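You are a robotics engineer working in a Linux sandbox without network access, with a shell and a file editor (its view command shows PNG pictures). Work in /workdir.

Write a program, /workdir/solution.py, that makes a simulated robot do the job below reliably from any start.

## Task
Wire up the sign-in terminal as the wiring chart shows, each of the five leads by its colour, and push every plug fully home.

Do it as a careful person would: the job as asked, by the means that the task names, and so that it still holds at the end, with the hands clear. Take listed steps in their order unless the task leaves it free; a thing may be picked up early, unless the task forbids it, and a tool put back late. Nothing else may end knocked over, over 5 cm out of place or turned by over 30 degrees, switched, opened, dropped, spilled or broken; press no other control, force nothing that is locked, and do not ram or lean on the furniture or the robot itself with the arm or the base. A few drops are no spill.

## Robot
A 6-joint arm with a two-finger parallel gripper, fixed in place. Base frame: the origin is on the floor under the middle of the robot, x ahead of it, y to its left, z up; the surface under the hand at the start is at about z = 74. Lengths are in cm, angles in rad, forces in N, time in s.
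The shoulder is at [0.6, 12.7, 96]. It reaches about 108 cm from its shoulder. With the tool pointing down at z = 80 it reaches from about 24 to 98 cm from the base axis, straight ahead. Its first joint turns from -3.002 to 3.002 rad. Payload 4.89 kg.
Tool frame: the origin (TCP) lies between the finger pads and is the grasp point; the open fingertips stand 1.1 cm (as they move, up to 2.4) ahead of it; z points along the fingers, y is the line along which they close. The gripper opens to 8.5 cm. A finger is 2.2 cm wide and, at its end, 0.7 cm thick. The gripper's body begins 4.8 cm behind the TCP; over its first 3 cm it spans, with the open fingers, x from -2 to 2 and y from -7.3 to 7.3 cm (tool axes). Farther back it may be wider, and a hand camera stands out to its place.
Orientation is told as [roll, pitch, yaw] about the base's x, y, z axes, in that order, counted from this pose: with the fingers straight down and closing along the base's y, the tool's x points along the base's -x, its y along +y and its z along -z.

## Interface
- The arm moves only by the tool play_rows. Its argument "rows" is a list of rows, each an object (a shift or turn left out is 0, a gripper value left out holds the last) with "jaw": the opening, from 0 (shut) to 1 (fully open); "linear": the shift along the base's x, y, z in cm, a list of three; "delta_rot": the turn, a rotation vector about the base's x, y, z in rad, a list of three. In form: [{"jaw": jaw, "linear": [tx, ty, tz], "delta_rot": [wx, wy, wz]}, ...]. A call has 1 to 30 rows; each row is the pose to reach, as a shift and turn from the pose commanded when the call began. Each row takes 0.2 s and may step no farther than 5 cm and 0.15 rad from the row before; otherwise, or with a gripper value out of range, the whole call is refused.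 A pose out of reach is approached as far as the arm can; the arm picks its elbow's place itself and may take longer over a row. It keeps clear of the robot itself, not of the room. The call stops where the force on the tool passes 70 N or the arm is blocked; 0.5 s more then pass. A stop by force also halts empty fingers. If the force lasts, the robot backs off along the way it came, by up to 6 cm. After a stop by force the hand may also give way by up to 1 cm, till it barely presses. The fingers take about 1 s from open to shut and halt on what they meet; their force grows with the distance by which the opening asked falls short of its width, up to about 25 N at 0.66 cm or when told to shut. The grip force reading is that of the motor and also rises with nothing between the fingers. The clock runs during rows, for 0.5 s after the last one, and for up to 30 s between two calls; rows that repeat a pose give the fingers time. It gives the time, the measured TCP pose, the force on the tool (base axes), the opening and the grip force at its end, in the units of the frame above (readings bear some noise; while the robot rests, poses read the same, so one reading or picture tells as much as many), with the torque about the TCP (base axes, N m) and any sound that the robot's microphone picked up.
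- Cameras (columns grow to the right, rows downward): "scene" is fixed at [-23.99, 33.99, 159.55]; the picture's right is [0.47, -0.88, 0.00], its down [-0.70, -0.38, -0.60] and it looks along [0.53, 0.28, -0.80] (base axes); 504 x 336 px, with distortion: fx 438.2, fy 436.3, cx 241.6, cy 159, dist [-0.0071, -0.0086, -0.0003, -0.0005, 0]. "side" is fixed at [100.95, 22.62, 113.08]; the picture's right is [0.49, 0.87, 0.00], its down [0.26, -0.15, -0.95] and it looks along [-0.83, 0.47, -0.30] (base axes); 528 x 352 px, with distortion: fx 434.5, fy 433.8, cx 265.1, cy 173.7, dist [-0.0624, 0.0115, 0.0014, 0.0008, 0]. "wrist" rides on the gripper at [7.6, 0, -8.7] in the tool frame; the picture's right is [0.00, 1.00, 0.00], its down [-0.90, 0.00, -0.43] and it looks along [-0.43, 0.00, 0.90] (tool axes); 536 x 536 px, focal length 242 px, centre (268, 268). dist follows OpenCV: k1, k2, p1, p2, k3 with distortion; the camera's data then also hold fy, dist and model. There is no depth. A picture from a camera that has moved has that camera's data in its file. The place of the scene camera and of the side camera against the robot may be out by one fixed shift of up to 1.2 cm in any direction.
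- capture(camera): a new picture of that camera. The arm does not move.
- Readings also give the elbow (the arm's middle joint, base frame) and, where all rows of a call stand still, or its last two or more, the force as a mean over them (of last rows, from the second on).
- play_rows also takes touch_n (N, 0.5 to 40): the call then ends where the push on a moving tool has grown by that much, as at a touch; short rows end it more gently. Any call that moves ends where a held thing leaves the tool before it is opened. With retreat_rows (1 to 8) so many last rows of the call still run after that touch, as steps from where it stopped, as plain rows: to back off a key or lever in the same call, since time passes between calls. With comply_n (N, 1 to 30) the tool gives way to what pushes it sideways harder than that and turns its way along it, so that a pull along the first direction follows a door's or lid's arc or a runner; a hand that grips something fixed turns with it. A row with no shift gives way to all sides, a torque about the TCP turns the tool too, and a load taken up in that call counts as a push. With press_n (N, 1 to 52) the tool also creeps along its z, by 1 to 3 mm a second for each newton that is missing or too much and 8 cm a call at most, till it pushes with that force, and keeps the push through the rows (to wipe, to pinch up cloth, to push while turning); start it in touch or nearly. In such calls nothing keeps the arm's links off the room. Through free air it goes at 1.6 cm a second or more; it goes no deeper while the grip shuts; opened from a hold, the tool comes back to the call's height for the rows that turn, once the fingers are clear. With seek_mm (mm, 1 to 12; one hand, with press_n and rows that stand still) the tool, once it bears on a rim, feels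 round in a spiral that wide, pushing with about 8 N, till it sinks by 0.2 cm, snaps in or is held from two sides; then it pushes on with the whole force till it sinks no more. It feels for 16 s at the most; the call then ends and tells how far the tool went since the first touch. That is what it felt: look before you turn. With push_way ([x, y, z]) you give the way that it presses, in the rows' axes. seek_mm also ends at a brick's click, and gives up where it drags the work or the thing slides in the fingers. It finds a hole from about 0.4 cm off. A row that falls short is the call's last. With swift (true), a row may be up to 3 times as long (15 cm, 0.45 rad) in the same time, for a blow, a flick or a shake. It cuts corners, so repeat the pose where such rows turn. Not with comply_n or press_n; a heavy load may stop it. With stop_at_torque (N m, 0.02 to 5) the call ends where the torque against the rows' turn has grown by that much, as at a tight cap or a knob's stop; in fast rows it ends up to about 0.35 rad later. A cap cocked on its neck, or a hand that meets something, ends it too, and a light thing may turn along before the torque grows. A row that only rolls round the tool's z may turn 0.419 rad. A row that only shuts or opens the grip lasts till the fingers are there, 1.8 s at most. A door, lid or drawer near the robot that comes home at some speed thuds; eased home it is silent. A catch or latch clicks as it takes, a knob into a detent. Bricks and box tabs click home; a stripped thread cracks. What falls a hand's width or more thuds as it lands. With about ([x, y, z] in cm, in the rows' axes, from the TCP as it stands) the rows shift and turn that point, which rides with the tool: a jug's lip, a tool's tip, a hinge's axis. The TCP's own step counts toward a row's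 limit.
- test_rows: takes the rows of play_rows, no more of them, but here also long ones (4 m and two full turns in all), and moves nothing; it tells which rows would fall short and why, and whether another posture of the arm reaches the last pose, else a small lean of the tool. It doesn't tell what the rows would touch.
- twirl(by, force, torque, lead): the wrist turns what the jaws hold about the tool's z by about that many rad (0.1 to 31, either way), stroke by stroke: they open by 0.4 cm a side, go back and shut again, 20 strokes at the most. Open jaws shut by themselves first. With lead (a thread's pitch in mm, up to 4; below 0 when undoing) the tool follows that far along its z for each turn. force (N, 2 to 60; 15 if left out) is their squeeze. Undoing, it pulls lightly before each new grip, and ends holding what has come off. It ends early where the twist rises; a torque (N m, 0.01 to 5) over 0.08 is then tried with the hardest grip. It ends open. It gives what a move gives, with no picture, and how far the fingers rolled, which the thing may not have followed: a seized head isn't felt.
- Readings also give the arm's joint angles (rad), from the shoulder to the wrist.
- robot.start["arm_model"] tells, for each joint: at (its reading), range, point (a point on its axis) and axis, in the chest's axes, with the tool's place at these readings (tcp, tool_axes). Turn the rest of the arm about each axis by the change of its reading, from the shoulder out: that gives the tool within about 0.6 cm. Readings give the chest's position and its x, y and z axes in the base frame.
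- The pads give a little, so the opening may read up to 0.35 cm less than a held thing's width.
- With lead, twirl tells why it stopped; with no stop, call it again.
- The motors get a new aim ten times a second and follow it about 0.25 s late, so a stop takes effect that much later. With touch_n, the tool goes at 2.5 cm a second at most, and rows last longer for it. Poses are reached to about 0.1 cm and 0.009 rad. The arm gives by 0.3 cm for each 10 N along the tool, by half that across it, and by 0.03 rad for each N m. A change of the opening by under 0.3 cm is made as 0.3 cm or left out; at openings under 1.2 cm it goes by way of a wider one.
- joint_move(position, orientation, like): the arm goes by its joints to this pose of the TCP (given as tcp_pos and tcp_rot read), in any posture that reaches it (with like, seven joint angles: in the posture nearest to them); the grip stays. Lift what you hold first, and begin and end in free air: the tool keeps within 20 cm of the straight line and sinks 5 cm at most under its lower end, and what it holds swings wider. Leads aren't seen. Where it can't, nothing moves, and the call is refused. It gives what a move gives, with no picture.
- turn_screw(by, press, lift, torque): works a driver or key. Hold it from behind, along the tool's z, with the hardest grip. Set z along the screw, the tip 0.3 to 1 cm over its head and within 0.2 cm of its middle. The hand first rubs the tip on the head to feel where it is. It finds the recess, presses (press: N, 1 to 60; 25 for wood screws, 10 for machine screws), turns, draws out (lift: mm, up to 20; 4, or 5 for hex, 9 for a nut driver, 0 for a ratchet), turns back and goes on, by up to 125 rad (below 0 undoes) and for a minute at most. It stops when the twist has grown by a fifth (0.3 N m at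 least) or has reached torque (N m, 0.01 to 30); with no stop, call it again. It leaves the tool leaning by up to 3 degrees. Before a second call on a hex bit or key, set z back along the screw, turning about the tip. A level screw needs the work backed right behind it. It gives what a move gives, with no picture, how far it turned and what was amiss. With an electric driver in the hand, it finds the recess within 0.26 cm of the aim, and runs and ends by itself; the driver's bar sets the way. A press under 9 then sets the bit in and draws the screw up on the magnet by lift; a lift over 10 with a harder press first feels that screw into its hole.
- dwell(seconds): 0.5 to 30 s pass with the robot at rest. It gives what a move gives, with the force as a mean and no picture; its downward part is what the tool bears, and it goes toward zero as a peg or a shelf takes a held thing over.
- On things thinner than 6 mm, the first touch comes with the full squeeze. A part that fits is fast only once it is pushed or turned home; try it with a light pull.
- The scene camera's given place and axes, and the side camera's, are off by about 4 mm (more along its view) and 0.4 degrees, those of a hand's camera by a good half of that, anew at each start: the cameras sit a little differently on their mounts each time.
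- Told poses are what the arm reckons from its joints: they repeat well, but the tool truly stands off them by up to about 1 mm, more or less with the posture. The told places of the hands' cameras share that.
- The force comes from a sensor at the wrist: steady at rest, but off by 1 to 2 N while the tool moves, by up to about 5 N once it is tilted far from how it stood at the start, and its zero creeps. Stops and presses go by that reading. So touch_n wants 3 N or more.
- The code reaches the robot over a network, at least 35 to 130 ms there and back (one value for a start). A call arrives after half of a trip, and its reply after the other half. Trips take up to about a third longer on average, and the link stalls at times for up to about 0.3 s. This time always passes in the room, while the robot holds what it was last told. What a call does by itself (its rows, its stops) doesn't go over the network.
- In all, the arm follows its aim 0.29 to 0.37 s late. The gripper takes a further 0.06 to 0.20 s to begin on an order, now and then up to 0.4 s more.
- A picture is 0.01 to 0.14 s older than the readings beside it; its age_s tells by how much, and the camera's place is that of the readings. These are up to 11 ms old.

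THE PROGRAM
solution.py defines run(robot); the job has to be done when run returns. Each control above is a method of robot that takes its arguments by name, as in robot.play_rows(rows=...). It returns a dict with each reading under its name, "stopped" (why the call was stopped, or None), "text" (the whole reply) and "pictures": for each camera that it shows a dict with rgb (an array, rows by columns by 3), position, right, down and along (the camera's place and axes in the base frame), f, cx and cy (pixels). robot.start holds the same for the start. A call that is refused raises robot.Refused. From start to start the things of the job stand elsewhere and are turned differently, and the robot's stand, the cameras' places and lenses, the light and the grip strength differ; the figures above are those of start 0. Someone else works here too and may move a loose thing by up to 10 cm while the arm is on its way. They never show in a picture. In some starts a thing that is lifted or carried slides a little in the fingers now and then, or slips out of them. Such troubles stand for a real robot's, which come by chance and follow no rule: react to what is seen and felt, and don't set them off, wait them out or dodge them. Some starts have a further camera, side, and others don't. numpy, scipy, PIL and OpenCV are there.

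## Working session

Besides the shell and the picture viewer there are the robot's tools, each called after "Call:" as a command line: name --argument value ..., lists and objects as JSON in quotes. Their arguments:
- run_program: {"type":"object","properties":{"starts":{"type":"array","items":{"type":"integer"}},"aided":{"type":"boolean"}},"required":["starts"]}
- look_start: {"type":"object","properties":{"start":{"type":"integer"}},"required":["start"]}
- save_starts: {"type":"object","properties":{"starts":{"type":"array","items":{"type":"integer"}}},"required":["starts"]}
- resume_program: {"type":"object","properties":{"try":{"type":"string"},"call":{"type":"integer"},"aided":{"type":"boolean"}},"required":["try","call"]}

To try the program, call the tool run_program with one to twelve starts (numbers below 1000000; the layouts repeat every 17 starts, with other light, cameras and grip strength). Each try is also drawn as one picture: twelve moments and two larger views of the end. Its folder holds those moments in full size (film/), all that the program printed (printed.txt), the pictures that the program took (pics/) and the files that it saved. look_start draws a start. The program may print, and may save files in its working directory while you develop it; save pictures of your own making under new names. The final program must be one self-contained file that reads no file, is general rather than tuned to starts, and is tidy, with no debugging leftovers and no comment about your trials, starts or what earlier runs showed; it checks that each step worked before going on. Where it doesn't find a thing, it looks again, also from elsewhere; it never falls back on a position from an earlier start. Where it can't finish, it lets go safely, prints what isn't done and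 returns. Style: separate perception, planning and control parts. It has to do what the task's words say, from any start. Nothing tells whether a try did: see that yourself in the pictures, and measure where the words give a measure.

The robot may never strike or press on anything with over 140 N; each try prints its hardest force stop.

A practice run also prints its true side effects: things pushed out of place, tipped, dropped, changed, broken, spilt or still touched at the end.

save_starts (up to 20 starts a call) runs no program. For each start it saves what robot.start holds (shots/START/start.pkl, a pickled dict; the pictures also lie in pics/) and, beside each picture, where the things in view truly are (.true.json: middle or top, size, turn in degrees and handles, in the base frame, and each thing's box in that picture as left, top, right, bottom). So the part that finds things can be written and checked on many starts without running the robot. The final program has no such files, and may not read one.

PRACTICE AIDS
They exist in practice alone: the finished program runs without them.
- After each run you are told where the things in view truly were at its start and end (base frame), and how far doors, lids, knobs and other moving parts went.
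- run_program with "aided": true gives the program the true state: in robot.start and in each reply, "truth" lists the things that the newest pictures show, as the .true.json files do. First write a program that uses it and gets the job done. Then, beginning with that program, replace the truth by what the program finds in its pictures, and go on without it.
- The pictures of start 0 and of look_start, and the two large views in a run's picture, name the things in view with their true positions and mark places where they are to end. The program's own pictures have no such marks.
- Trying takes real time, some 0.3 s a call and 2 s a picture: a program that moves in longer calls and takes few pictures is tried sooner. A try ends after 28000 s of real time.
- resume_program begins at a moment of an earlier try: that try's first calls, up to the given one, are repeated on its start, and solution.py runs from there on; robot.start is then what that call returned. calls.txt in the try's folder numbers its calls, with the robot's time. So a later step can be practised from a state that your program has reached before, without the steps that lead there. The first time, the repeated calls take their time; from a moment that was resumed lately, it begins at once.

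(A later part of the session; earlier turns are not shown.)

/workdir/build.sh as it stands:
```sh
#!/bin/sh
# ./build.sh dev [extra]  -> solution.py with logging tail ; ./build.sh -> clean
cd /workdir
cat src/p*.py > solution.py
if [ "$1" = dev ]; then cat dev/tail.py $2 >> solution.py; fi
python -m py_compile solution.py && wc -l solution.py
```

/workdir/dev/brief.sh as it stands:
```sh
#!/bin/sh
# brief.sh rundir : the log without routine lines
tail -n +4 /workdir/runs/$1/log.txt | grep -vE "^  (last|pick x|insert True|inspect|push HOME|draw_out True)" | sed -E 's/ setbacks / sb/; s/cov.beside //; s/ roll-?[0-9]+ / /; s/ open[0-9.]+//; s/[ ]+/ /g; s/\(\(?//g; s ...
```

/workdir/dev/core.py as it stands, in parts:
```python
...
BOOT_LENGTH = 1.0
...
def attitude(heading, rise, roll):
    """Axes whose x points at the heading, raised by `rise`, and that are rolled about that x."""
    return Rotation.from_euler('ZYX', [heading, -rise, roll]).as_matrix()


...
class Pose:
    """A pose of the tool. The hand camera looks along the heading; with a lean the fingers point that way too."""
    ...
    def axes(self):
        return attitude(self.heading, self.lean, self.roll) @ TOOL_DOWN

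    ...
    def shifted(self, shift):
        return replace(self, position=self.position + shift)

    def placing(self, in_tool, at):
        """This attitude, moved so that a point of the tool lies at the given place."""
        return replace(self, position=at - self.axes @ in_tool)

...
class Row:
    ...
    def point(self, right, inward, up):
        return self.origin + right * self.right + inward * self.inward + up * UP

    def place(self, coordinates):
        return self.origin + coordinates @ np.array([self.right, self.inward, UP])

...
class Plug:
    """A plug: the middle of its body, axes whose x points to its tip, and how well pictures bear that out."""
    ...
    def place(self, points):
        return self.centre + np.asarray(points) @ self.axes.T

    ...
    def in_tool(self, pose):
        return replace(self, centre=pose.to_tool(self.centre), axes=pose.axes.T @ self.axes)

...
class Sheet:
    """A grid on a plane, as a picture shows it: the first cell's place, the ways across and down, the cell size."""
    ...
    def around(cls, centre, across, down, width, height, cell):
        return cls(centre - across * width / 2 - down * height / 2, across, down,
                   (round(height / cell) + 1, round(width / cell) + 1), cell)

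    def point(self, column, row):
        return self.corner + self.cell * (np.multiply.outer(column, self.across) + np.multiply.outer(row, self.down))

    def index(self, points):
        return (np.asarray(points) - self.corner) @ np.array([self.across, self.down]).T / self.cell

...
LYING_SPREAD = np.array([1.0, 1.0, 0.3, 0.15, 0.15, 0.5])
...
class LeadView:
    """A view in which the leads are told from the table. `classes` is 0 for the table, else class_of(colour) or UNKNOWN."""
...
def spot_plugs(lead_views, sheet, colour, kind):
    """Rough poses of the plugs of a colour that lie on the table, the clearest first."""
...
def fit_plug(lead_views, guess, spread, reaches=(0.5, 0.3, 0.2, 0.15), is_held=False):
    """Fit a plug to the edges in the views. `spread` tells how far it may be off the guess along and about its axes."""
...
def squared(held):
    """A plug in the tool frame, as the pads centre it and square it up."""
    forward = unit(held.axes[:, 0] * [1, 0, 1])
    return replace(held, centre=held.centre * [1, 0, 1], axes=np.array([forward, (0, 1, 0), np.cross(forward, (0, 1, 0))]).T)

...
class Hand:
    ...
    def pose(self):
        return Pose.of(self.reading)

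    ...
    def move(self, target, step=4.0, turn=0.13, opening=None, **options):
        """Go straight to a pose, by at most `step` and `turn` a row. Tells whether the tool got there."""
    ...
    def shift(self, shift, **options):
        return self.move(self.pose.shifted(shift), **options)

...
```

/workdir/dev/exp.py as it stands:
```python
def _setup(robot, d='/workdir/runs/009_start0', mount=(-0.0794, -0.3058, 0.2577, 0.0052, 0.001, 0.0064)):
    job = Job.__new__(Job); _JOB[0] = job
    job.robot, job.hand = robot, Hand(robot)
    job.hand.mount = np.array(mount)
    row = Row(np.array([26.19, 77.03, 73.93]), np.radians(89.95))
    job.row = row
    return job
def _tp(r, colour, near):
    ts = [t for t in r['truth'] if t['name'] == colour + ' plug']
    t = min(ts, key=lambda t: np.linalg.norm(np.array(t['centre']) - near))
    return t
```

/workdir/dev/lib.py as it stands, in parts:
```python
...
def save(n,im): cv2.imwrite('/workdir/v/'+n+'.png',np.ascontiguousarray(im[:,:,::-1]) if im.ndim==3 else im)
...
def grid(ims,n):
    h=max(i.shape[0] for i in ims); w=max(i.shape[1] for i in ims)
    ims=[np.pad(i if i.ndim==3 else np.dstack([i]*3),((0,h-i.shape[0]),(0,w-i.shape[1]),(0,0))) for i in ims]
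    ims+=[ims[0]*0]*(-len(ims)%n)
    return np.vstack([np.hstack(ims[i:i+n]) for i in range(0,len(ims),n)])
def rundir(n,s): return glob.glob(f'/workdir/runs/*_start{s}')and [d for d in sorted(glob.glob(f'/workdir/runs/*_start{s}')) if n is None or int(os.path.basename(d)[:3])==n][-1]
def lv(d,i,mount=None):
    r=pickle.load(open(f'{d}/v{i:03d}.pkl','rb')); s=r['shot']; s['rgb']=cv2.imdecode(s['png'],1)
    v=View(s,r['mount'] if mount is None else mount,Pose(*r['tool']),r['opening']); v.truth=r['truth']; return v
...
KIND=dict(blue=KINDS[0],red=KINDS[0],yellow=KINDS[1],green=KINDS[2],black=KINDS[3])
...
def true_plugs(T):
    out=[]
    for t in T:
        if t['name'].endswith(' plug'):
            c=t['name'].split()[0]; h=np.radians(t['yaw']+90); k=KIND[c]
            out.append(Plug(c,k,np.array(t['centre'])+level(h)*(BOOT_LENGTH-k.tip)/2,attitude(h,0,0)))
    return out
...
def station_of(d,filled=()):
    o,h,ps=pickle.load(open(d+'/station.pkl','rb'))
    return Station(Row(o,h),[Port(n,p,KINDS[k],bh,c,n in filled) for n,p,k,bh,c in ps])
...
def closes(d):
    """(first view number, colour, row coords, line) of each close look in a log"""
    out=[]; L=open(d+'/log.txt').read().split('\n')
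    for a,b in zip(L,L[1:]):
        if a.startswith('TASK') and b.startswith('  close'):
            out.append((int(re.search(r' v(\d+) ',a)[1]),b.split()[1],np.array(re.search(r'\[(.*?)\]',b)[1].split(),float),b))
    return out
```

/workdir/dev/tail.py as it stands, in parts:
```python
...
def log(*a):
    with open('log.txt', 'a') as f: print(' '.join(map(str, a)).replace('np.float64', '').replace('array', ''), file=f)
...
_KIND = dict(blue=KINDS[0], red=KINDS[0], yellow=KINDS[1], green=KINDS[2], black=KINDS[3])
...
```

```bash
cd /workdir && dev/brief.sh 016_start0 150; head -5 runs/016_start0/calls.txt; cat runs/016_start0/printed.txt | head
```

```text
TASK t63 v16 BADGE PRINTER DRAW blue [-35. -2.6 0.6] h167 r-0 s1.00 seen 10 of 10 sb0
 drawplan 22 end [-35. -2.6 0.6] [-28.3, -4.5, 2.8], 2.97, [-32.4, -20. , 2.8], 1.77
 drawplan 9 end [-35. -2.6 0.6] [-28.7, -4.6, 2.6], 2.97, [-36.7, -18.4, 2.6], 1.77
 grasp True lean0.00 roll-0.15 dz0.01 w 0.24 24.6
TASK t106 v21 DOOR CHIME DRAW green [19.2 -4.6 0.6] h1 r-1 s1.00 seen 10 of 10 sb0
 drawplan 14 end [19.2 -4.6 0.6] [14.5, -4.9, 2.6], 0.0, [ 14.5, -26.9, 2.6], 1.2
 drawplan 8 end [19.2 -4.6 0.6] [14.3, -5. , 2.6], 0.0, [ 14.3, -27. , 2.6], 1.2
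 grasp True lean0.00 roll0.15 dz-0.03 w 0.33 24.7
TASK t149 v26 POWER PACK connect black [21.6 -9.8 0.5] h-1 r-0 s0.99 seen 10 of 10 sb0
 close black [21.6 -9.8 0.7] h-1 r-2 s0.89 err [ 0.12 0.07 -0.03] h1 tilt 90 z[74.0, 75.2] [0, 0]
 grasp True lean0.30 roll0.00 dz0.08 w 1.41 25.4
 held t175 v31 x-0.25 z2.52 lean17.9 s0.70 err [ 0.05 -0.06 -0.05] h-0 tilt 92 z[78.3, 79.7] rise 1 w 1.41
TASK t208 v33 POWER DRAW black [ -4.2 -12.8 0.7] h-178 r-1 s0.72 seen 8 of 9 sb0
 drawplan 16 end [ -4.2 -12.8 0.7] None
 drawplan 0 end [ -4.2 -12.8 0.7] None
 draw_out False
TASK t223 v38 POWER DRAW black [ -4.2 -12.8 0.7] h-176 r-1 s0.83 seen 8 of 9 sb1
 drawplan 14 end [ -4.2 -12.8 0.7] None
 drawplan 0 end [ -4.2 -12.8 0.7] None
 draw_out False
TASK t239 v43 POWER DRAW black [ -4.2 -12.8 0.7] h-178 r-0 s0.79 seen 8 of 9 sb2
 drawplan 15 end [ -4.2 -12.8 0.7] None
 drawplan 0 end [ -4.2 -12.8 0.7] None
 draw_out False
TASK t256 v48 BADGE PRINTER connect blue [-37.2 -11.2 0.6] h160 r0 s1.00 seen 8 of 9 sb3
 close blue [-37.1 -11.3 0.7] h160 r-0 s1.00 err [-0.02 -0.02 -0.01] h-0 tilt 90 z[74.0, 75.2] [0, 0]
 grasp True lean0.33 roll0.00 dz0.01 w 1.67 25.0
 held t280 v53 x-0.33 z2.47 lean19.3 s0.97 err [ 0.05 0.02 -0.04] h0 tilt 90 z[78.4, 79.6] rise -0 w 1.72
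TASK t313 v55 PRINTER connect blue [ 5.9 -14.4 0.7] h-25 r-2 s1.00 seen 7 of 8 sb3
 close blue [ 5.9 -14.4 0.6] h-25 r2 s0.92 err [ 0.04 0.05 -0.04] h0 tilt 89 z[74.0, 75.3] [0, 1]
 grasp True lean0.25 roll0.00 dz-0.00 w 1.72 24.7
 held t340 v60 x-0.33 z2.72 lean14.1 s1.00 err [ 0.17 -0.06 -0.13] h-0 tilt 88 z[78.3, 79.7] rise -1 w 1.67
TASK t374 v62 CHIME connect green [ -7.6 -11.8 0.9] h164 r-8 s1.00 seen 6 of 7 sb3
 close green [ -7.6 -11.8 0.9] h164 r-13 s0.96 err [-0.07 -0.07 -0.05] h-0 tilt 77 z[73.7, 76.0] [0, 0]
 grasp True lean0.11 roll0.00 dz-0.01 w 1.41 24.5
 held t396 v67 x-0.32 z2.44 lean19.6 s1.00 err [-0.02 -0.03 -0.04] h-0 tilt 90 z[78.4, 79.6] rise -0 w 1.41
TASK t433 v69 DOOR CHIME connect green [ 26.9 -32.8 0.7] h-10 r1 s0.90 seen 6 of 6 sb3
 close green [ 26.9 -32.7 0.7] h-9 r0 s0.91 err [0.05 0.07 0.01] h-0 tilt 90 z[74.0, 75.2] [0, 0]
 grasp True lean0.33 roll0.00 dz0.03 w 1.41 25.0
 held t459 v74 x-0.33 z2.55 lean18.6 s1.00 err [ 0.1 -0.04 -0.15] h0 tilt 90 z[78.3, 79.6] rise 0 w 1.41
TASK t496 v76 POWER connect black [ -3.8 -12.2 0.7] h-174 r-1 s1.00 seen 5 of 5 sb3
 close black [ -3.8 -12.2 0.6] h-174 r-1 s1.00 err [-0.07 -0.02 -0.04] h-0 tilt 90 z[74.0, 75.2] [0, 0]
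 grasp True lean0.32 roll0.00 dz0.04 w 1.41 24.2
 held t520 v81 x-0.40 z2.51 lean16.6 s0.95 err [-0.01 -0.02 0.05] h0 tilt 95 z[78.1, 79.7] rise 2 w 1.41
TASK t553 v83 NETWORK BOX connect yellow [ 24.3 -13.6 0.6] h14 r0 s0.63 seen 4 of 4 sb0
 close yellow [ 24.5 -13.8 0.8] h15 r-0 s0.82 err [-0. 0.06 0.17] h-1 tilt 90 z[74.0, 75.2] [0, 1]
 grasp True lean0.22 roll0.00 dz0.32 w 1.41 24.5
 held t577 v88 x-0.27 z2.72 lean12.7 s0.00 err [ 3.75 -1.49 4.3 ] h81 tilt 90 z[74.0, 75.2] rise 0 w 1.41
 lay_down
TASK t591 v90 CARD READER connect red [-10. -23.6 0.8] h-166 r1 s0.99 seen 4 of 4 sb1
 close red [-10. -23.6 0.6] h-166 r0 s1.00 err [-0.13 -0.07 -0.03] h0 tilt 90 z[74.0, 75.2] [0, 0]
 grasp True lean0.34 roll0.00 dz0.01 w 1.72 24.3
 held t617 v95 x-0.37 z2.51 lean20.5 s0.97 err [0.09 0.04 0. ] h-0 tilt 90 z[78.3, 79.6] rise -1 w 1.72
TASK t651 v97 READER connect red [ 15.6 -19.7 0.6] h-0 r0 s1.00 seen 3 of 3 sb1
 close red [ 15.7 -19.7 0.7] h-1 r0 s0.97 err [0.08 0.04 0.01] h0 tilt 90 z[74.0, 75.2] [0, 0]
 grasp True lean0.34 roll0.00 dz0.01 w 1.67 24.6
 held t675 v102 x-0.34 z2.57 lean19.4 s0.93 err [ 0.13 -0.04 -0.15] h1 tilt 90 z[78.3, 79.6] rise -1 w 1.72
TASK t708 v104 NETWORK BOX connect yellow [ 24.4 -16.2 0.6] h-22 r1 s0.93 seen 2 of 2 sb1
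 close yellow [ 24.5 -16.4 0.7] h-18 r2 s0.80 err [-0.08 0.08 0.04] h-2 tilt 90 z[74.0, 75.2] [0, 1]
 grasp True lean0.25 roll0.00 dz-0.01 w 1.41 24.8
 held t735 v109 x-0.51 z2.55 lean16.4 s0.88 err [-0.12 -0.02 0.08] h-0 tilt 89 z[78.3, 79.6] rise -4 w 1.41
 push ON_RIM [-0.06 0.01] -1.41/1 -1.29/1 -1.26/4 -1.11/5 -1.09/7 -1.08/10 -1.06/14 -0.97/5
 push FAILED [-0.05 -0.17] -1.45/0 -1.31/1 -1.28/3 -1.25/7 -1.24/8 -1.22/11 -1.17/15 -0.89/11 -0.70/10 -0.68/13 -0.68/16 -0.66/19 -0.66/21 -0.61/25 -0
 insert False
 held t776 v110 x-0.49 z2.52 lean12.3 s0.96 err [ 0. -0.03 -0.02] h-0 tilt 96 z[78.2, 79.9] rise 4 w 1.41
TASK t811 v112 NET connect yellow [ -9.7 -20.1 0.7] h-157 r0 s0.52 seen 1 of 1 sb0
 close yellow [ -9.8 -20.2 0.8] h-166 r4 s0.83 err [-0.15 -0.06 0.12] h-0 tilt 90 z[74.0, 75.2] [0, 1]
 grasp True lean0.28 roll0.00 dz0.01 w 1.41 24.6
 held t836 v117 x-0.03 z2.81 lean13.9 s1.00 err [ 0.3 -0.08 -0.2 ] h-0 tilt 86 z[78.1, 79.6] rise -1 w 1.41
 push FAILED [-0.02 -0.05] -1.35/1 -1.20/-0 -1.13/1 -1.01/0 -0.86/0 -0.81/1 -0.71/3 -0.69/6 -0.68/9 -0.52/10 -0.34/7 -0.33/9 -0.31/13 -0.29/15 -0.29/2
 insert False
 held t868 v118 x0.01 z2.83 lean14.9 s1.00 err [ 0.3 -0.02 -0.28] h0 tilt 86 z[78.4, 80.0] rise -1 w 1.41
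 push FAILED [-0.03 -0.02] -1.38/1 -1.28/1 -1.13/0 -1.07/0 -0.93/-0 -0.81/0 -0.72/2 -0.68/4 -0.55/5 -0.52/6 -0.33/5 -0.32/8 -0.30/13 -0.25/15 -0.23/17
 insert False
 lay_down
TASK t911 v120 NET connect yellow [ 2.6 -14.8 0.6] h127 r-4 s0.88 seen 1 of 1 sb1
 close yellow [ 2.6 -14.9 0.8] h127 r-1 s0.94 err [ 0.05 -0.12 0.14] h0 tilt 88 z[74.0, 75.3] [0, 1]
 grasp True lean0.19 roll0.00 dz-0.01 w 1.41 25.0
 held t931 v125 x-0.40 z2.49 lean14.2 s0.92 err [-0. -0.03 -0.01] h0 tilt 90 z[78.2, 79.4] rise -1 w 1.41
END t982 v136 cpu80 []
1 1.5 s play_rows
2 4.4 s play_rows
3 4.5 s capture
4 12.5 s play_rows
5 14.6 s play_rows
```

```bash
cd /workdir && cat dev/exp.py dev/e1.py dev/t8.py dev/t9.py; ls runs; awk '$2>555 && $2<592' runs/016_start0/calls.txt
```

```text
def _setup(robot, d='/workdir/runs/009_start0', mount=(-0.0794, -0.3058, 0.2577, 0.0052, 0.001, 0.0064)):
    job = Job.__new__(Job); _JOB[0] = job
    job.robot, job.hand = robot, Hand(robot)
    job.hand.mount = np.array(mount)
    row = Row(np.array([26.19, 77.03, 73.93]), np.radians(89.95))
    job.row = row
    return job
def _tp(r, colour, near):
    ts = [t for t in r['truth'] if t['name'] == colour + ' plug']
    t = min(ts, key=lambda t: np.linalg.norm(np.array(t['centre']) - near))
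    return t
def _mk(colour, x, z, lean):
    c, s = np.cos(lean), np.sin(lean)
    return Plug(colour, _KIND[colour], np.array([x, 0, z]), np.array([[-c, 0, -s], [0, 1, 0], [s, 0, -c]]))
def run(robot):
    job = _setup(robot); h = job.hand
    T = {165: ('black', [35.667, 77.05, 76.97], (-.37, 2.49, 18.5)), 239: ('yellow', [30.855, 77.047, 76.97], (-.37, 2.56, 19)),
                          280: ('red', [6.557, 77.03, 76.93], (-.40, 2.76, 12.6))}
    colour, port, held = T[min(T, key=lambda t: abs(t - robot.start['time_s']))]
    port = np.array(port); lean = np.radians(held[2]); held = _mk(colour, *held[:2], lean)
    home = Pose(port, h.pose.heading, lean).placing(held.front, port - [0, .1, 0])
    h.move(home.shifted([0, -3.5, 0]), step=1.5)
    for dx, dz in [(0, 0), (.15, 0), (-.15, 0), (0, .15), (0, -.15), (.25, 0), (-.25, 0), (0, .25), (0, -.25), (.4, 0), (0, .4), (0, -.4)]:
        h.move(home.shifted([dx, -held.kind.tip - .2, dz]), step=.5); h.move(home.shifted([dx, -held.kind.tip - .1, dz]), step=.5)
        out = []
        for i in range(10):
            r = h.reading = robot.play_rows(rows=[{'linear': [0, .12, 0]}] * 3)
            out.append('%.2f/%.0f' % ((h.pose.position - home.position)[1] + held.kind.tip - .1, -r['wrist_force'][1]))
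            if r['wrist_force'][1] < -8.5: break
        t = _tp(r, colour, h.pose.position)
        log(dx, dz, ' '.join(out), h.pose.position - home.position, 'F', r['wrist_force'], t['centre'], t.get('tilt'))
        h.shift(np.array([0, -1.2, 0]), step=.3)
from lib import *
H=[]
for n,s in ((9,0),(9,9),(16,0),(16,9),(16,3),(16,12)):
  d=rundir(n,s); st=station_of(d); L=[l for l in open(d+'/log.txt').read().split('\n') if not l.startswith('  inhand')]
  for k,l in enumerate(L):
    if l[:8] in('  take x','  pick x') and L[k+1].startswith('  held') and 's0.00' not in L[k+1]:
        x,z,lean=[float(a) for a in re.match(r'  .... x(\S+) z(\S+) lean(\S+)',l).groups()]; lean=np.radians(lean)
        i=int(re.search(r' v(\d+)',L[k+1])[1])-1; v=lv(d,i)
        t=min([t for t in v.truth if t['name'].endswith(' plug')],key=lambda t:np.linalg.norm(t['centre']-v.tool.position)); c=t['name'].split()[0]
        if abs(t['yaw'])>5: continue
        co,si=np.cos(lean),np.sin(lean)
        g=Plug(c,KIND[c],np.array([x,0,z]),np.array([[-co,0,-si],[0,1,0],[si,0,-co]])).in_base(v.tool)
        rise=np.radians(t['tilt']-90); tip=np.array(t['centre'])+attitude(np.pi/2,rise,0)[:,0]*(3.8+KIND[c].tip)/2
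        H.append((LeadView(v,st),g,rise,tip)); del H[-1][0].view.__dict__['pixels']
print(len(H))
for sp in ([.3,.03,.3,.02,.12,.02],[.3,.15,.3,.03,.12,.03],[.15,.15,.15,.03,.15,.03],[.08,.15,.15,.03,.15,.03],[.05,.15,.1,.03,.15,.03]):
    E=[]
    for l,g,rise,tip in H:
        p=fit_plug([l],g,np.array(sp),is_held=True); E.append([np.degrees(p.rise-rise),*(p.tip-tip)[1:],np.degrees(g.rise-rise),(g.tip-tip)[2],p.support])
    E=np.array(E); print(sp,'rise,tip y,z,guess rise,z,s',E.mean(0),E.std(0),np.abs(E).max(0))
from lib import *
E=[]
for n,s in ((16,0),(16,9),(16,3),(16,12)):
  d=rundir(n,s); st=station_of(d)
  for i,c,uvw,line in closes(d):
    lvs=[LeadView(lv(d,j),st) for j in range(i,i+3)]
    t=min([p for p in true_plugs(lvs[2].view.truth) if p.colour==c],key=lambda p:np.linalg.norm(p.centre-st.row.place(uvw)))
    if 'h180' in line or 'tilt 90' not in line: continue
    sheet=Sheet.around(t.centre,st.row.right,-st.row.inward,12,12,.1)
    r=min(spot_plugs(lvs,sheet,c,KIND[c]),key=lambda p:np.linalg.norm(p.centre-t.centre))
    p=fit_lying_plug(lvs,r); e=(p.centre-t.centre)@p.axes
    old=np.array(re.search(r'err \[(.*?)\]',line)[1].split(),float)
    E.append([*e,*old,np.degrees(p.rise),p.support])
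    if np.abs(e).max()>.16 or p.support<.8 or p.on_side: print(s,i,c,np.array(E[-1]),p.on_side,line[-50:])
E=np.array(E); print(E.mean(0),E.std(0))
002_start5
003_start0
004_start0
004_start1
004_start2
004_start3
004_start4
004_start5
004_start6
004_start7
004_start8
005_start10
005_start11
005_start12
005_start13
005_start14
005_start15
005_start16
005_start9
006_start0
006_start8
007_start0
008_start0
008_start12
008_start16
008_start7
008_start9
009_start0
009_start9
010_start0
011_start0
012_start0
013_start0
014_start0
015_start0
016_start0
016_start12
016_start3
016_start9
367 558.0 s play_rows
368 558.2 s capture
369 560.0 s play_rows
370 560.1 s capture
371 562.0 s play_rows
372 562.1 s capture
373 565.5 s play_rows
374 566.8 s play_rows
375 566.9 s capture
376 568.6 s play_rows
377 570.3 s play_rows
378 571.6 s play_rows
379 573.3 s play_rows
380 577.0 s play_rows
381 577.1 s capture
382 579.1 s play_rows
383 581.4 s play_rows
384 582.9 s play_rows
385 584.6 s play_rows
386 585.9 s play_rows
387 587.8 s play_rows
388 587.9 s capture
389 591.2 s play_rows
390 591.3 s capture
```

```bash
cd /workdir && cat > dev/e2.py <<'EOF'
def run(robot):
    job = _setup(robot); h = job.hand
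    colour, port, held = ('yellow', np.array([30.855, 77.047, 76.97]), (-.37, 2.56, 19))
    lean = np.radians(held[2]); held = _mk(colour, *held[:2], lean)
    home0 = Pose(port, h.pose.heading, lean).placing(held.front, port - [0, .1, 0])
    h.move(home0.shifted([0, -3.5, 0]), step=1.5)
    def true():
        t = _tp(h.reading, colour, h.pose.position); rise = np.radians(t['tilt'] - 90)
        d = attitude(np.pi / 2, rise, 0)[:, 0]
        return Plug(colour, _KIND[colour], np.array(t['centre']) + d * (BOOT_LENGTH - 1.3) / 2, attitude(np.pi / 2, rise, 0))
    for dx, dz, dp in [(0, 0, 0), (0, .2, 0), (0, -.2, 0), (0, 0, 4), (0, 0, -4), (0, .2, -4), (0, -.2, 4), (0, .2, 4), (0, -.2, -4), (.17, 0, 0), (0, 0, 7), (0, 0, -7)]:
        h.move(home0.shifted([0, -3.5, 0]), step=1.5)
        held = squared(true().in_tool(h.pose))
        lean = np.arctan2(held.axes[2, 0], -held.axes[0, 0])
        home = Pose(port, home0.heading, lean + np.radians(dp)).placing(held.front, port - [0, .1, 0])
        h.move(home.shifted([dx, -2.2, dz]), step=.5); h.move(home.shifted([dx, -held.kind.tip - .2, dz]), step=.5)
        f0 = np.array(h.reading['wrist_force']); t0 = np.array(h.reading['ft_torque'])
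        log('TRY', dx, dz, dp, 'tip', true().tip - port, 'rise %.0f' % np.degrees(true().rise), 'lean %.1f' % np.degrees(lean))
        out = []
        for i in range(26):
            r = h.reading = robot.play_rows(rows=[{'linear': [0, .12, 0]}] * 2)
            f = np.array(r['wrist_force']) - f0; p = true()
            out.append('%.2f/%.0f(%.1f,%.1f|%.0f,%.2f)%s' % ((p.front - port)[1] + .1, -f[1], f[0], f[2], np.degrees(p.rise), (p.tip - port)[2], '*' * h.heard_snap))
            if f[1] < -24 or h.heard_snap: break
        log('   ', ' '.join(out[2::2] + out[-1:]))
        for i in range(3): h.shift(np.array([0, -.8, 0]), step=.3)
EOF
./build.sh dev "dev/exp.py dev/e2.py"
```

```text
1553 solution.py
```

Call:
resume_program --try "009_start0" --call 139 --aided true

```text
start 0: the program crashed; ended at 239 s after 0 calls; force stops 0; side effects: sign yellow lead a is still touched; picture: runs/017_start0/film.png
truly, at the start (base frame, cm): blue lead middle [12.9, 71.0, 74.3]; blue plug middle [33.2, 63.8, 74.6], turned -115.0 degrees; blue plug middle [-8.6, 74.2, 74.6], turned 77.0 degrees; red lead middle [37.7, 58.5, 74.2]; red plug middle [16.1, 53.3, 74.6], turned 104.0 degrees; red plug middle [59.1, 64.1, 74.6], turned -69.0 degrees; green lead middle [23.4, 71.6, 74.4]; green plug middle [45.5, 72.3, 74.6], turned -89.0 degrees; green plug middle [3.2, 63.9, 74.7], turned 132.0 degrees; yellow lead middle [28.5, 61.6, 74.2]; yellow plug middle [6.2, 60.0, 74.6], turned 94.0 degrees; yellow plug middle [50.8, 63.7, 74.6], turned -83.0 degrees; black lead middle [25.7, 67.7, 74.2]; black plug middle [47.7, 67.1, 74.6], turned -91.0 degrees; black plug middle [3.5, 68.2, 74.6], turned 87.0 degrees; blue tray middle [69.0, 7.0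, 75.7], turned -90.0 degrees
truly, at the end (base frame, cm): blue lead middle [13.0, 70.8, 74.3]; blue plug middle [33.6, 63.7, 74.7], turned -122.0 degrees; blue plug middle [-8.8, 74.2, 74.6], turned 80.0 degrees; red lead middle [38.0, 57.4, 74.2]; red plug middle [16.5, 53.2, 74.6], turned 94.0 degrees; red plug middle [59.1, 64.1, 74.6], turned -69.0 degrees; green lead middle [26.4, 55.9, 74.4]; green plug middle [47.5, 52.8, 74.6], turned -64.0 degrees; green plug middle [6.1, 65.0, 74.6], turned 64.0 degrees; yellow lead middle [34.7, 59.0, 75.2]; yellow plug middle [30.8, 66.8, 79.0], turned 1.0 degrees; yellow plug middle [52.7, 64.5, 74.6], turned -72.0 degrees; black lead middle [35.5, 65.5, 74.6]; black plug middle [49.6, 66.6, 74.6], turned 53.0 degrees; black plug middle [36.5, 66.5, 74.9], turned 167.0 degrees; wiring chart middle [22.5, 97.0, 88.7], turned 3.0 degrees
Traceback (most recent call last):
  File "solution.py", line 1531, in run
    lean = np.radians(held[2]); held = _mk(colour, *held[:2], lean)
                                       ^^^
NameError: name '_mk' is not defined
```

```bash
cd /workdir && head -3 dev/e1.py >> dev/exp.py && tail -3 dev/exp.py && ./build.sh dev "dev/exp.py dev/e2.py"
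```

```text
def _mk(colour, x, z, lean):
    c, s = np.cos(lean), np.sin(lean)
    return Plug(colour, _KIND[colour], np.array([x, 0, z]), np.array([[-c, 0, -s], [0, 1, 0], [s, 0, -c]]))
1556 solution.py
```

Call:
resume_program --try "009_start0" --call 139 --aided true

```text
start 0: the program ran to its end; ended at 527 s after 241 calls; force stops 0; side effects: sign yellow lead a is still touched; picture: runs/018_start0/film.png
truly, at the start (base frame, cm): blue lead middle [12.9, 71.0, 74.3]; blue plug middle [33.2, 63.8, 74.6], turned -115.0 degrees; blue plug middle [-8.6, 74.2, 74.6], turned 77.0 degrees; red lead middle [37.7, 58.5, 74.2]; red plug middle [16.1, 53.3, 74.6], turned 104.0 degrees; red plug middle [59.1, 64.1, 74.6], turned -69.0 degrees; green lead middle [23.4, 71.6, 74.4]; green plug middle [45.5, 72.3, 74.6], turned -89.0 degrees; green plug middle [3.2, 63.9, 74.7], turned 132.0 degrees; yellow lead middle [28.5, 61.6, 74.2]; yellow plug middle [6.2, 60.0, 74.6], turned 94.0 degrees; yellow plug middle [50.8, 63.7, 74.6], turned -83.0 degrees; black lead middle [25.7, 67.7, 74.2]; black plug middle [47.7, 67.1, 74.6], turned -91.0 degrees; black plug middle [3.5, 68.2, 74.6], turned 87.0 degrees; blue tray middle [69.0, 7.0, 75.7], turned -90.0 degrees
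truly, at the end (base frame, cm): blue lead middle [13.0, 70.8, 74.3]; blue plug middle [33.6, 63.7, 74.7], turned -122.0 degrees; blue plug middle [-8.8, 74.2, 74.6], turned 80.0 degrees; red lead middle [38.1, 57.2, 74.2]; red plug middle [16.5, 53.2, 74.6], turned 94.0 degrees; red plug middle [59.1, 64.1, 74.6], turned -69.0 degrees; green lead middle [27.1, 58.0, 74.3]; green plug middle [48.8, 53.0, 74.6], turned -93.0 degrees; green plug middle [6.0, 65.0, 74.6], turned 64.0 degrees; yellow lead middle [35.4, 60.8, 75.0]; yellow plug middle [30.9, 73.2, 77.1], turned 0.0 degrees; yellow plug middle [53.0, 64.5, 74.6], turned -58.0 degrees; black lead middle [35.5, 65.5, 74.6]; black plug middle [49.6, 66.6, 74.6], turned 52.0 degrees; black plug middle [37.2, 66.2, 74.8], turned 161.0 degrees; wiring chart middle [22.5, 97.0, 88.7], turned 3.0 degrees
```

```bash
cd /workdir && cat runs/018_start0/log.txt
```

```text
TRY 0 0 0 tip [ 0.04 -0.3   0.03] rise 0 lean 18.8
    -1.20/0(-0.1,-0.7|0,-0.07) -1.00/3(-0.9,2.4|0,0.03) -0.80/6(-1.4,1.8|0,0.03) -0.60/6(-1.5,2.6|0,0.03) -0.50/10(-1.7,3.7|-1,-0.01) -0.40/15(-2.5,4.4|-1,-0.01) 0.00/9(-1.2,2.5|0,0.03)*
TRY 0 0.2 0 tip [ 0.04 -0.3   0.19] rise -1 lean 18.8
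    -1.20/-0(0.2,0.5|-1,0.19) -1.00/2(0.0,-2.6|-2,0.04) -0.90/6(-0.3,-2.8|-2,0.04) -0.60/5(-0.7,-2.8|-2,0.04) -0.50/11(-0.9,-2.3|-2,0.04) -0.50/15(-1.1,-1.3|-2,0.04) -0.40/21(-1.0,-0.4|-3,-0.00) 0.00/15(0.1,-0.7|-2,0.04)* 0.00/15(0.1,-0.7|-2,0.04)*
TRY 0 -0.2 0 tip [ 0.04 -0.3  -0.27] rise 0 lean 19.9
    -1.20/3(-0.7,1.2|0,-0.17) -1.10/8(-0.9,3.1|0,-0.17) -1.10/13(-0.9,4.6|-1,-0.11) -0.60/6(-1.6,3.9|1,0.07) -0.50/10(-0.9,4.5|1,0.07) -0.40/14(-2.2,5.7|1,0.07) -0.10/8(-0.5,4.8|1,0.07)*
TRY 0 0 4 tip [-0.05 -0.3   0.06] rise 3 lean 18.8
    -1.10/-0(0.4,-0.4|4,0.11) -0.90/3(0.8,-0.9|3,0.06) -0.80/6(-0.2,-0.6|3,0.06) -0.60/8(-0.1,-0.4|3,0.06) -0.50/13(-0.1,-0.1|3,0.06) -0.40/16(0.8,0.2|3,0.06) -0.10/14(0.6,0.6|3,0.06) 0.00/14(0.2,1.2|3,0.06)*
   move short [30.84 73.53 79.08] 1.57 at [30.81 74.27 79.03] None [] [3.0, 8.8, -2.8]
TRY 0 0 -4 tip [-0.05 -0.2   0.05] rise -4 lean 19.3
    -1.10/0(0.8,0.6|-4,0.05) -0.90/3(0.1,1.6|-4,0.05) -0.70/4(0.5,1.6|-4,0.05) -0.60/10(1.5,2.0|-5,0.01) -0.60/17(1.0,5.0|-5,0.01) -0.50/21(-0.4,4.4|-5,0.01) -0.50/25(-0.2,5.5|-5,0.01)
   move short [30.87 73.33 79.57] 1.57 at [30.86 74.1  79.49] None [] [0.9, -1.9, -0.8]
TRY 0 0.2 -4 tip [ 0.04 -0.3   0.15] rise -4 lean 19.9
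    -1.10/-1(0.1,-0.4|-4,0.15) -1.00/2(0.2,-2.7|-4,0.05) -0.90/6(0.6,-2.2|-5,0.01) -0.60/7(0.2,-2.3|-5,0.01) -0.60/14(-0.3,-1.0|-5,0.01) -0.60/21(0.3,0.3|-5,0.01) -0.50/25(-0.9,1.2|-6,-0.04) -0.50/25(-0.9,1.2|-6,-0.04)
   move short [30.9  73.28 79.6 ] 1.58 at [30.86 74.02 79.51] None [] [0.9, -2.4, -3.5]
TRY 0 -0.2 4 tip [ 0.04 -0.2  -0.14] rise 3 lean 20.7
    -1.10/-0(-0.4,0.2|4,0.01) -1.00/5(0.1,3.6|4,0.01) -0.90/7(0.0,3.6|4,0.01) -0.60/8(0.0,2.5|4,0.01) -0.60/14(-0.2,3.7|4,0.01) -0.50/20(-0.4,4.9|4,0.11) -0.40/25(-1.5,7.0|4,0.11) -0.40/25(-1.5,7.0|4,0.11)
   move short [30.86 73.04 79.02] 1.57 at [30.85 73.82 78.97] None [] [2.2, -0.7, 2.3]
   move short [30.85 73.02 78.97] 1.57 at [30.86 73.74 78.92] None [] [4.6, 25.7, 0.0]
   move short [30.86 72.94 78.92] 1.58 at [30.86 72.15 78.86] None [] [1.7, -0.1, -0.2]
TRY 0 0.2 4 tip [ 0.04 -0.2   0.31] rise 4 lean 19.8
    -1.10/2(0.4,-0.6|4,0.21) -1.10/8(-0.1,-1.5|4,0.21) -0.80/6(0.1,-3.0|2,0.02) -0.60/7(0.3,-3.4|2,0.02) -0.50/10(-0.4,-3.2|2,0.02) -0.40/14(0.0,-3.1|2,0.02) 0.00/8(-0.7,-2.1|2,0.02)*
TRY 0 -0.2 -4 tip [ 0.04 -0.3  -0.25] rise -4 lean 21.0
    -1.20/2(0.7,1.2|-5,-0.29) -1.20/8(0.0,2.5|-5,-0.29) -1.10/15(-1.2,3.9|-5,-0.19) -1.10/23(-1.6,6.8|-5,-0.09) -1.10/25(-0.3,7.0|-5,-0.09)
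   move short [30.86 72.66 79.43] 1.57 at [30.84 73.42 79.41] None [] [1.1, -2.6, 4.3]
TRY 0.17 0 0 tip [ 0.14 -0.3   0.03] rise 0 lean 19.8
    -1.20/2(-0.7,0.7|-1,-0.01) -1.00/5(-3.5,1.2|-1,-0.01) -0.90/7(-3.5,0.7|-1,-0.01) -0.60/6(-4.0,0.6|-1,-0.01) -0.50/12(-4.5,3.5|-1,-0.01) -0.40/15(-3.9,4.2|-1,-0.01) 0.00/9(-4.2,3.6|-1,-0.01)*
TRY 0 0 7 tip [ 0.04 -0.22  0.04] rise 7 lean 19.8
    -1.11/0(-0.4,-0.5|7,0.04) -1.01/5(-0.9,0.0|7,0.04) -0.91/8(-0.7,0.3|7,0.04) -0.61/9(-0.5,-0.3|7,0.04) -0.60/15(-1.7,0.8|6,0.10) -0.60/22(-2.2,3.5|6,0.10) -0.60/26(-3.6,4.0|6,0.10)
   move short [30.88 72.72 78.84] 1.57 at [30.87 73.48 78.78] None [] [1.6, -1.7, 0.4]
TRY 0 0 -7 tip [ 0.04 -0.22 -0.18] rise -7 lean 19.8
    -1.11/0(0.1,-0.2|-7,-0.18) -1.11/8(-0.2,1.0|-7,-0.18) -1.11/16(-0.7,4.0|-8,-0.22) -1.01/22(-0.4,5.4|-8,-0.12) -1.01/26(-1.7,6.5|-8,-0.12) -1.01/26(-1.7,6.5|-8,-0.12)
   move short [30.86 72.9  79.64] 1.57 at [30.86 73.94 79.6 ] None [] [0.0, 4.9, 2.1]
```

```bash
cd /workdir/dev && cat > t10.py <<'EOF'
from lib import *
E=[]
for n,s in ((16,0),(16,9),(16,3),(16,12)):
  d=rundir(n,s); st=station_of(d); print(s, 'table', st.row.table)
  for i,c,uvw,line in closes(d):
    lvs=[LeadView(lv(d,j),st) for j in range(i,i+3)]
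    t=min([p for p in true_plugs(lvs[2].view.truth) if p.colour==c],key=lambda p:np.linalg.norm(p.centre-st.row.place(uvw)))
    sheet=Sheet.around(st.row.point(*uvw[:2],.6),st.row.right,-st.row.inward,12,12,.1)
    r=min(spot_plugs(lvs,sheet,c,KIND[c]),key=lambda p:np.linalg.norm(p.centre-t.centre))
    p=fit_plug(lvs,r,LYING_SPREAD); e=(p.centre-t.centre)@p.axes
    f=fit_plug(lvs,r,np.array([1,1,.02,.01,.01,.5])); ef=(f.centre-t.centre)@f.axes
    print(c[:3],e,'r%.0f s%.2f'%(np.degrees(p.rise),p.support),ef,'r%.0f s%.2f'%(np.degrees(f.rise),f.support),line[line.index('tilt'):])
EOF
python t10.py
```

```text
0 table 73.92655426683527
bla [ 0.11  0.07 -0.03] r-1 s0.90 [ 0.11  0.07 -0.05] r-0 s0.92 tilt 90 z[74.0, 75.2] cov/beside [0, 0]
blu [-0.02 -0.02 -0.01] r-0 s1.00 [-0.02 -0.03 -0.06] r-0 s1.00 tilt 90 z[74.0, 75.2] cov/beside [0, 0]
blu [ 0.04  0.05 -0.05] r2 s0.92 [ 0.03  0.06 -0.07] r0 s0.92 tilt 89 z[74.0, 75.3] cov/beside [0, 1]
gre [-0.07 -0.07 -0.07] r-14 s0.98 [-0.06 -0.14 -0.34] r-0 s0.67 tilt 77 z[73.7, 76.0] cov/beside [0, 0]
gre [ 0.05  0.08 -0.01] r0 s0.90 [ 0.05  0.09 -0.05] r0 s0.91 tilt 90 z[74.0, 75.2] cov/beside [0, 0]
bla [-0.07 -0.02 -0.05] r-1 s1.00 [-0.07 -0.03 -0.06] r-0 s1.00 tilt 90 z[74.0, 75.2] cov/beside [0, 0]
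yel [-0.    0.04  0.22] r0 s0.75 [ 0.    0.14 -0.06] r-0 s0.63 tilt 90 z[74.0, 75.2] cov/beside [0, 1]
red [-0.13 -0.07 -0.03] r0 s1.00 [-0.13 -0.08 -0.06] r-0 s1.00 tilt 90 z[74.0, 75.2] cov/beside [0, 0]
red [0.08 0.04 0.01] r0 s0.97 [ 0.07  0.06 -0.05] r0 s0.98 tilt 90 z[74.0, 75.2] cov/beside [0, 0]
yel [-0.02  0.07  0.06] r-1 s0.76 [ 0.03  0.08 -0.05] r0 s0.80 tilt 90 z[74.0, 75.2] cov/beside [0, 1]
yel [-0.14 -0.05  0.11] r2 s0.96 [-0.16 -0.1  -0.05] r-0 s0.81 tilt 90 z[74.0, 75.2] cov/beside [0, 1]
yel [ 0.05 -0.12  0.14] r-1 s0.95 [ 0.07 -0.16 -0.05] r-0 s0.93 tilt 88 z[74.0, 75.3] cov/beside [0, 1]
9 table 74.0258440638502
bla [0.02 0.06 0.02] r-1 s0.99 [0.02 0.05 0.03] r0 s0.98 tilt 90 z[74.0, 75.2] cov/beside [0, 1]
gre [-0.04 -0.01  0.07] r-1 s0.98 [-0.03 -0.    0.04] r-0 s0.97 tilt 90 z[74.0, 75.2] cov/beside [0, 0]
gre [-0.04 -0.01  0.07] r-3 s1.00 [-0.02 -0.    0.04] r-0 s1.00 tilt 88 z[74.0, 75.3] cov/beside [0, 1]
bla [-0.05  0.02  0.01] r-0 s1.00 [-0.05  0.03  0.03] r-0 s1.00 tilt 90 z[74.0, 75.2] cov/beside [0, 1]
blu [ 0.03 -0.02  0.1 ] r0 s1.00 [ 0.03 -0.05  0.04] r0 s1.00 tilt 90 z[74.0, 75.2] cov/beside [0, 0]
blu [-0.05 -0.02  0.05] r2 s0.99 [-0.06 -0.01  0.03] r0 s1.00 tilt 90 z[74.0, 75.2] cov/beside [0, 1]
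blu [-0.01 -0.06 -0.04] r-9 s0.98 [-0.02 -0.05 -0.23] r-0 s0.85 tilt 80 z[73.8, 75.9] cov/beside [0, 0]
blu [-0.   -0.02  0.11] r-1 s1.00 [ 0.01 -0.03  0.05] r-0 s1.00 tilt 90 z[74.0, 75.2] cov/beside [0, 0]
yel [ 0.02  0.13 -0.06] r0 s0.97 [0.02 0.05 0.02] r0 s0.81 tilt 90 z[74.0, 75.2] cov/beside [0, 0]
yel [ 0.02 -0.09 -0.  ] r-0 s1.00 [ 0.03 -0.07  0.03] r-0 s0.99 tilt 90 z[74.0, 75.2] cov/beside [0, 1]
red [-0.05  0.02  0.05] r-0 s1.00 [-0.06  0.01  0.03] r-0 s1.00 tilt 90 z[74.0, 75.2] cov/beside [0, 0]
red [0.05 0.02 0.  ] r0 s0.98 [0.05 0.01 0.03] r0 s0.99 tilt 90 z[74.0, 75.2] cov/beside [0, 0]
3 table 74.02785019160976
gre [-0.01 -0.01  0.1 ] r-0 s0.98 [-0.02  0.01  0.05] r0 s0.94 tilt 90 z[74.0, 75.2] cov/beside [0, 0]
gre [ 0.04 -0.02  0.09] r-0 s1.00 [ 0.05 -0.04  0.04] r0 s1.00 tilt 90 z[74.0, 75.2] cov/beside [0, 0]
bla [0.02 0.09 0.07] r-0 s1.00 [0.02 0.09 0.04] r-0 s1.00 tilt 90 z[74.0, 75.2] cov/beside [0, 0]
bla [-0.   -0.05  0.07] r-3 s1.00 [ 0.   -0.05  0.05] r-0 s0.99 tilt 89 z[74.0, 75.3] cov/beside [0, 1]
yel [ 0.11  0.07 -0.03] r-2 s0.96 [0.09 0.05 0.04] r-0 s0.89 tilt 90 z[74.0, 75.2] cov/beside [0, 0]
yel [-0.06 -0.1  -0.06] r-1 s0.98 [-0.07 -0.1   0.03] r0 s0.96 tilt 90 z[74.0, 75.2] cov/beside [0, 1]
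blu [ 0.04 -0.11  0.07] r1 s1.00 [ 0.03 -0.11  0.04] r-0 s1.00 tilt 90 z[74.0, 75.2] cov/beside [0, 1]
blu [-0.02  0.06  0.1 ] r1 s1.00 [-0.03  0.06  0.05] r-0 s1.00 tilt 90 z[74.0, 75.2] cov/beside [0, 0]
red [-0.05 -0.04  0.09] r1 s1.00 [-0.05 -0.05  0.04] r0 s1.00 tilt 90 z[74.0, 75.2] cov/beside [0, 0]
red [0.01 0.06 0.02] r1 s1.00 [0.01 0.05 0.04] r0 s1.00 tilt 90 z[74.0, 75.2] cov/beside [0, 0]
12 table 74.00877676250241
yel [ 0.22  0.21 -0.12] r-3 s0.97 [ 0.2   0.13 -0.01] r-0 s0.99 tilt 90 z[74.0, 75.2] cov/beside [0, 0]
yel [-0.08 -0.08  0.16] r-0 s0.92 [-0.08 -0.11  0.03] r-0 s0.90 tilt 90 z[74.0, 75.2] cov/beside [0, 1]
bla [ 0.09 -0.04  0.05] r-2 s1.00 [ 0.1  -0.04  0.02] r-0 s1.00 tilt 90 z[74.0, 75.2] cov/beside [0, 0]
bla [-0.01 -0.06  0.03] r-0 s1.00 [-0.01 -0.06  0.02] r-0 s1.00 tilt 90 z[74.0, 75.2] cov/beside [0, 0]
gre [-0.43 -0.04  0.06] r1 s1.00 [-0.44 -0.05  0.02] r0 s1.00 tilt 90 z[74.0, 75.2] cov/beside [0, 0]
gre [-0.1   0.32 -0.12] r-3 s0.94 [-0.11  0.33 -0.08] r-0 s0.90 tilt 90 z[74.0, 75.4] cov/beside [0, 0]
blu [-0.03 -0.07  0.02] r1 s1.00 [-0.03 -0.07  0.02] r0 s1.00 tilt 90 z[74.0, 75.2] cov/beside [0, 0]
blu [0.06 0.12 0.02] r1 s1.00 [0.06 0.12 0.01] r0 s1.00 tilt 90 z[74.0, 75.2] cov/beside [0, 0]
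red [-0.   -0.09  0.01] r0 s1.00 [ 0.   -0.09  0.02] r0 s1.00 tilt 90 z[74.0, 75.2] cov/beside [0, 0]
red [ 0.07  0.13 -0.02] r1 s1.00 [0.07 0.13 0.02] r0 s1.00 tilt 90 z[74.0, 75.2] cov/beside [0, 0]
```

```bash
cd /workdir/dev && python -c "
from lib import *
d=rundir(16,0)
save('a',grid([cv2.resize(lv(d,i).rgb[130:430,118:418],None,fx=1.6,fy=1.6) for i in (86,87)],2))
"; grep -n -A8 "TASK t553" ../runs/016_start0/log.txt | cut -c1-200; grep -n "move short" ../runs/016_start9/log.txt | cut -c1-260
```

```text
74:TASK t553 v83 NETWORK BOX connect yellow [ 24.3 -13.6   0.6] h14 r0 roll-7 s0.63 seen 4 of 4 setbacks 0
75-  close yellow [ 24.5 -13.8   0.8] h15 r-0 roll-12 s0.82 err [-0.    0.06  0.17] h-1 tilt 90 z[74.0, 75.2] cov/beside [0, 1]
76-  last [0.02 0.05 0.  ] s0.84
77-  grasp True lean0.22 roll0.00 open2.6 dz0.32 w 1.41 24.5
78-  pick x-0.27 z2.72 lean12.7 s0.82
79-  held t577 v88 x-0.27 z2.72 lean12.7 s0.00 err [ 3.75 -1.49  4.3 ] h81 tilt 90 z[74.0, 75.2] rise 0 w 1.41
80-  lay_down
81-TASK t591 v90 CARD READER connect red [-10.  -23.6   0.8] h-166 r1 roll-4 s0.99 seen 4 of 4 setbacks 1
82-  close red [-10.  -23.6   0.6] h-166 r0 roll-1 s1.00 err [-0.13 -0.07 -0.03] h0 tilt 90 z[74.0, 75.2] cov/beside [0, 0]
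76:   move short [36.44 55.62 81.67] 1.57 at [37.77 56.25 81.82] None [] [39.4, 20.2, -5.7]
77:   move short [36.44 54.02 79.87] 1.57 at [37.17 54.8  80.73] stopped in row 3: the force on the tool passed its limit at 76 N (the readings are from after the stop); the commanded pose is now the measured one [] [-0.4, -0.2, 0.9]
85:   move short [36.45 61.59 79.19] 1.57 at [36.48 61.62 79.16] stopped in row 6: the held thing left the tool; the commanded pose is now the measured one [] [-0.5, -0.9, 1.4]
```

View /workdir/v/a.png

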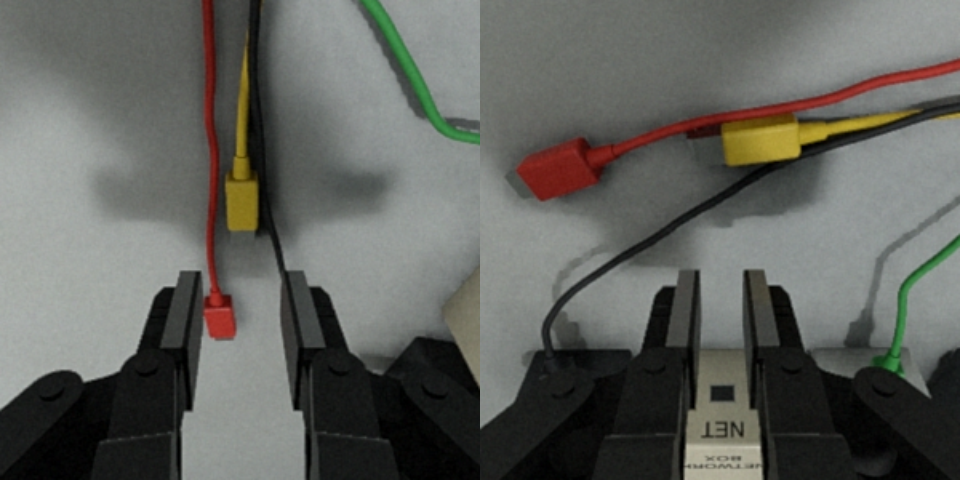

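```bash
cd /workdir && cat > solution.py <<'EOF'
def run(robot):
    print(robot.start['text'][:420])
    r = robot.play_rows(rows=[{'jaw': 0}] * 3); print(r['text'][:520])
    r = robot.play_rows(rows=[{'linear': [0, 0, z]} for z in (1.25, 2.5, 3.75, 5, 5)]); print(r['text'][:520])
EOF
```

```text
(no output)
```

Call:
resume_program --try "016_start0" --call 377

```text
start 0: the program ran to its end; ended at 573 s after 2 calls; force stops 1, the hardest at 70 N; side effects: none; picture: runs/019_start0/film.png
truly, at the start (base frame, cm): blue lead middle [12.9, 71.0, 74.3]; blue plug middle [33.2, 63.8, 74.6], turned -115.0 degrees; blue plug middle [-8.6, 74.2, 74.6], turned 77.0 degrees; red lead middle [37.7, 58.5, 74.2]; red plug middle [16.1, 53.3, 74.6], turned 104.0 degrees; red plug middle [59.1, 64.1, 74.6], turned -69.0 degrees; green lead middle [23.4, 71.6, 74.4]; green plug middle [45.5, 72.3, 74.6], turned -89.0 degrees; green plug middle [3.2, 63.9, 74.7], turned 132.0 degrees; yellow lead middle [28.5, 61.6, 74.2]; yellow plug middle [6.2, 60.0, 74.6], turned 94.0 degrees; yellow plug middle [50.8, 63.7, 74.6], turned -83.0 degrees; black lead middle [25.7, 67.7, 74.2]; black plug middle [47.7, 67.1, 74.6], turned -91.0 degrees; black plug middle [3.5, 68.2, 74.6], turned 87.0 degrees; blue tray middle [69.0, 7.0, 75.7], turned -90.0 degrees
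truly, at the end (base frame, cm): blue lead middle [4.9, 65.4, 75.4]; blue plug middle [16.4, 75.5, 77.0], turned 0.0 degrees; blue plug middle [-5.5, 75.6, 77.0], turned 0.0 degrees; red lead middle [37.7, 58.5, 74.2]; red plug middle [16.1, 53.3, 74.6], turned 104.0 degrees; red plug middle [59.1, 64.1, 74.6], turned -71.0 degrees; green lead middle [34.4, 64.7, 75.4]; green plug middle [44.3, 75.8, 77.0], turned 0.0 degrees; green plug middle [26.0, 75.8, 77.0], turned 0.0 degrees; yellow lead middle [29.2, 60.8, 74.2]; yellow plug middle [6.9, 59.6, 74.6], turned 94.0 degrees; yellow plug middle [51.5, 62.9, 74.6], turned -81.0 degrees; black lead middle [46.7, 66.1, 75.5]; black plug middle [61.3, 75.5, 77.0], turned 0.0 degrees; black plug middle [35.6, 75.5, 76.9], turned 0.0 degrees; wiring chart middle [22.5, 97.0, 88.7], turned 3.0 degrees
time_s: 570.3
tcp_pos: [49.78, 62.93, 77.03]
tcp_rot: [0.0, -0.217, 0.262]
wrist_force: [1.1, 0.3, -0.6]
ft_torque: [-0.03, 0.15, 0.01]
gripper_width: 2.6
finger_force: 0.0
joint angles: [0.824, 0.845, 0.0, 1.429, 2.459, 1.686, 0.552]
elbow: [27.1, 23.81, 124.2]
joints allow a turn about the tool's z of: [2.443, -3.491]
chest position: [-0.01, -0.01, 96.0]
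chest axes: [[1.0, 0.0, 0.0], [0.0, 1.0, 0.0], [0.0, 0.0, 1.0
time_s: 571.6
tcp_pos: [49.81, 63.03, 77.35]
tcp_rot: [0.007, -0.22, 0.262]
wrist_force: [0.4, -0.8, 1.3]
mean force: [0.38, -0.59, 1.62]
ft_torque: [0.03, 0.09, -0.01]
gripper_width: 1.41
finger_force: 24.9
joint angles: [0.824, 0.841, 0.0, 1.431, 2.463, 1.681, 0.552]
elbow: [27.0, 23.68, 124.39]
joints allow a turn about the tool's z of: [2.443, -3.491]
chest position: [-0.01, -0.02, 96.0]
chest axes: [[1.0, 0.0, 0.0001], [0.0, 1.0, 0.0001], [-0.0001, -0.0001, 1.0]]
stops so far: 1, the hardest at 70 N
stopped in
time_s: 573.3
tcp_pos: [49.82, 63.02, 82.35]
tcp_rot: [0.009, -0.22, 0.26]
wrist_force: [0.5, 0.4, -1.1]
ft_torque: [-0.05, 0.04, -0.03]
gripper_width: 1.41
finger_force: 0.0
joint angles: [0.822, 0.768, 0.0, 1.415, 2.374, 1.681, 0.55]
elbow: [25.61, 22.1, 126.61]
joints allow a turn about the tool's z of: [2.443, -3.491]
chest position: [-0.01, -0.01, 96.0]
chest axes: [[1.0, 0.0, 0.0], [0.0, 1.0, 0.0], [0.0, 0.0, 1.0]]
stops so far: 1, the hardest at 70 N
```

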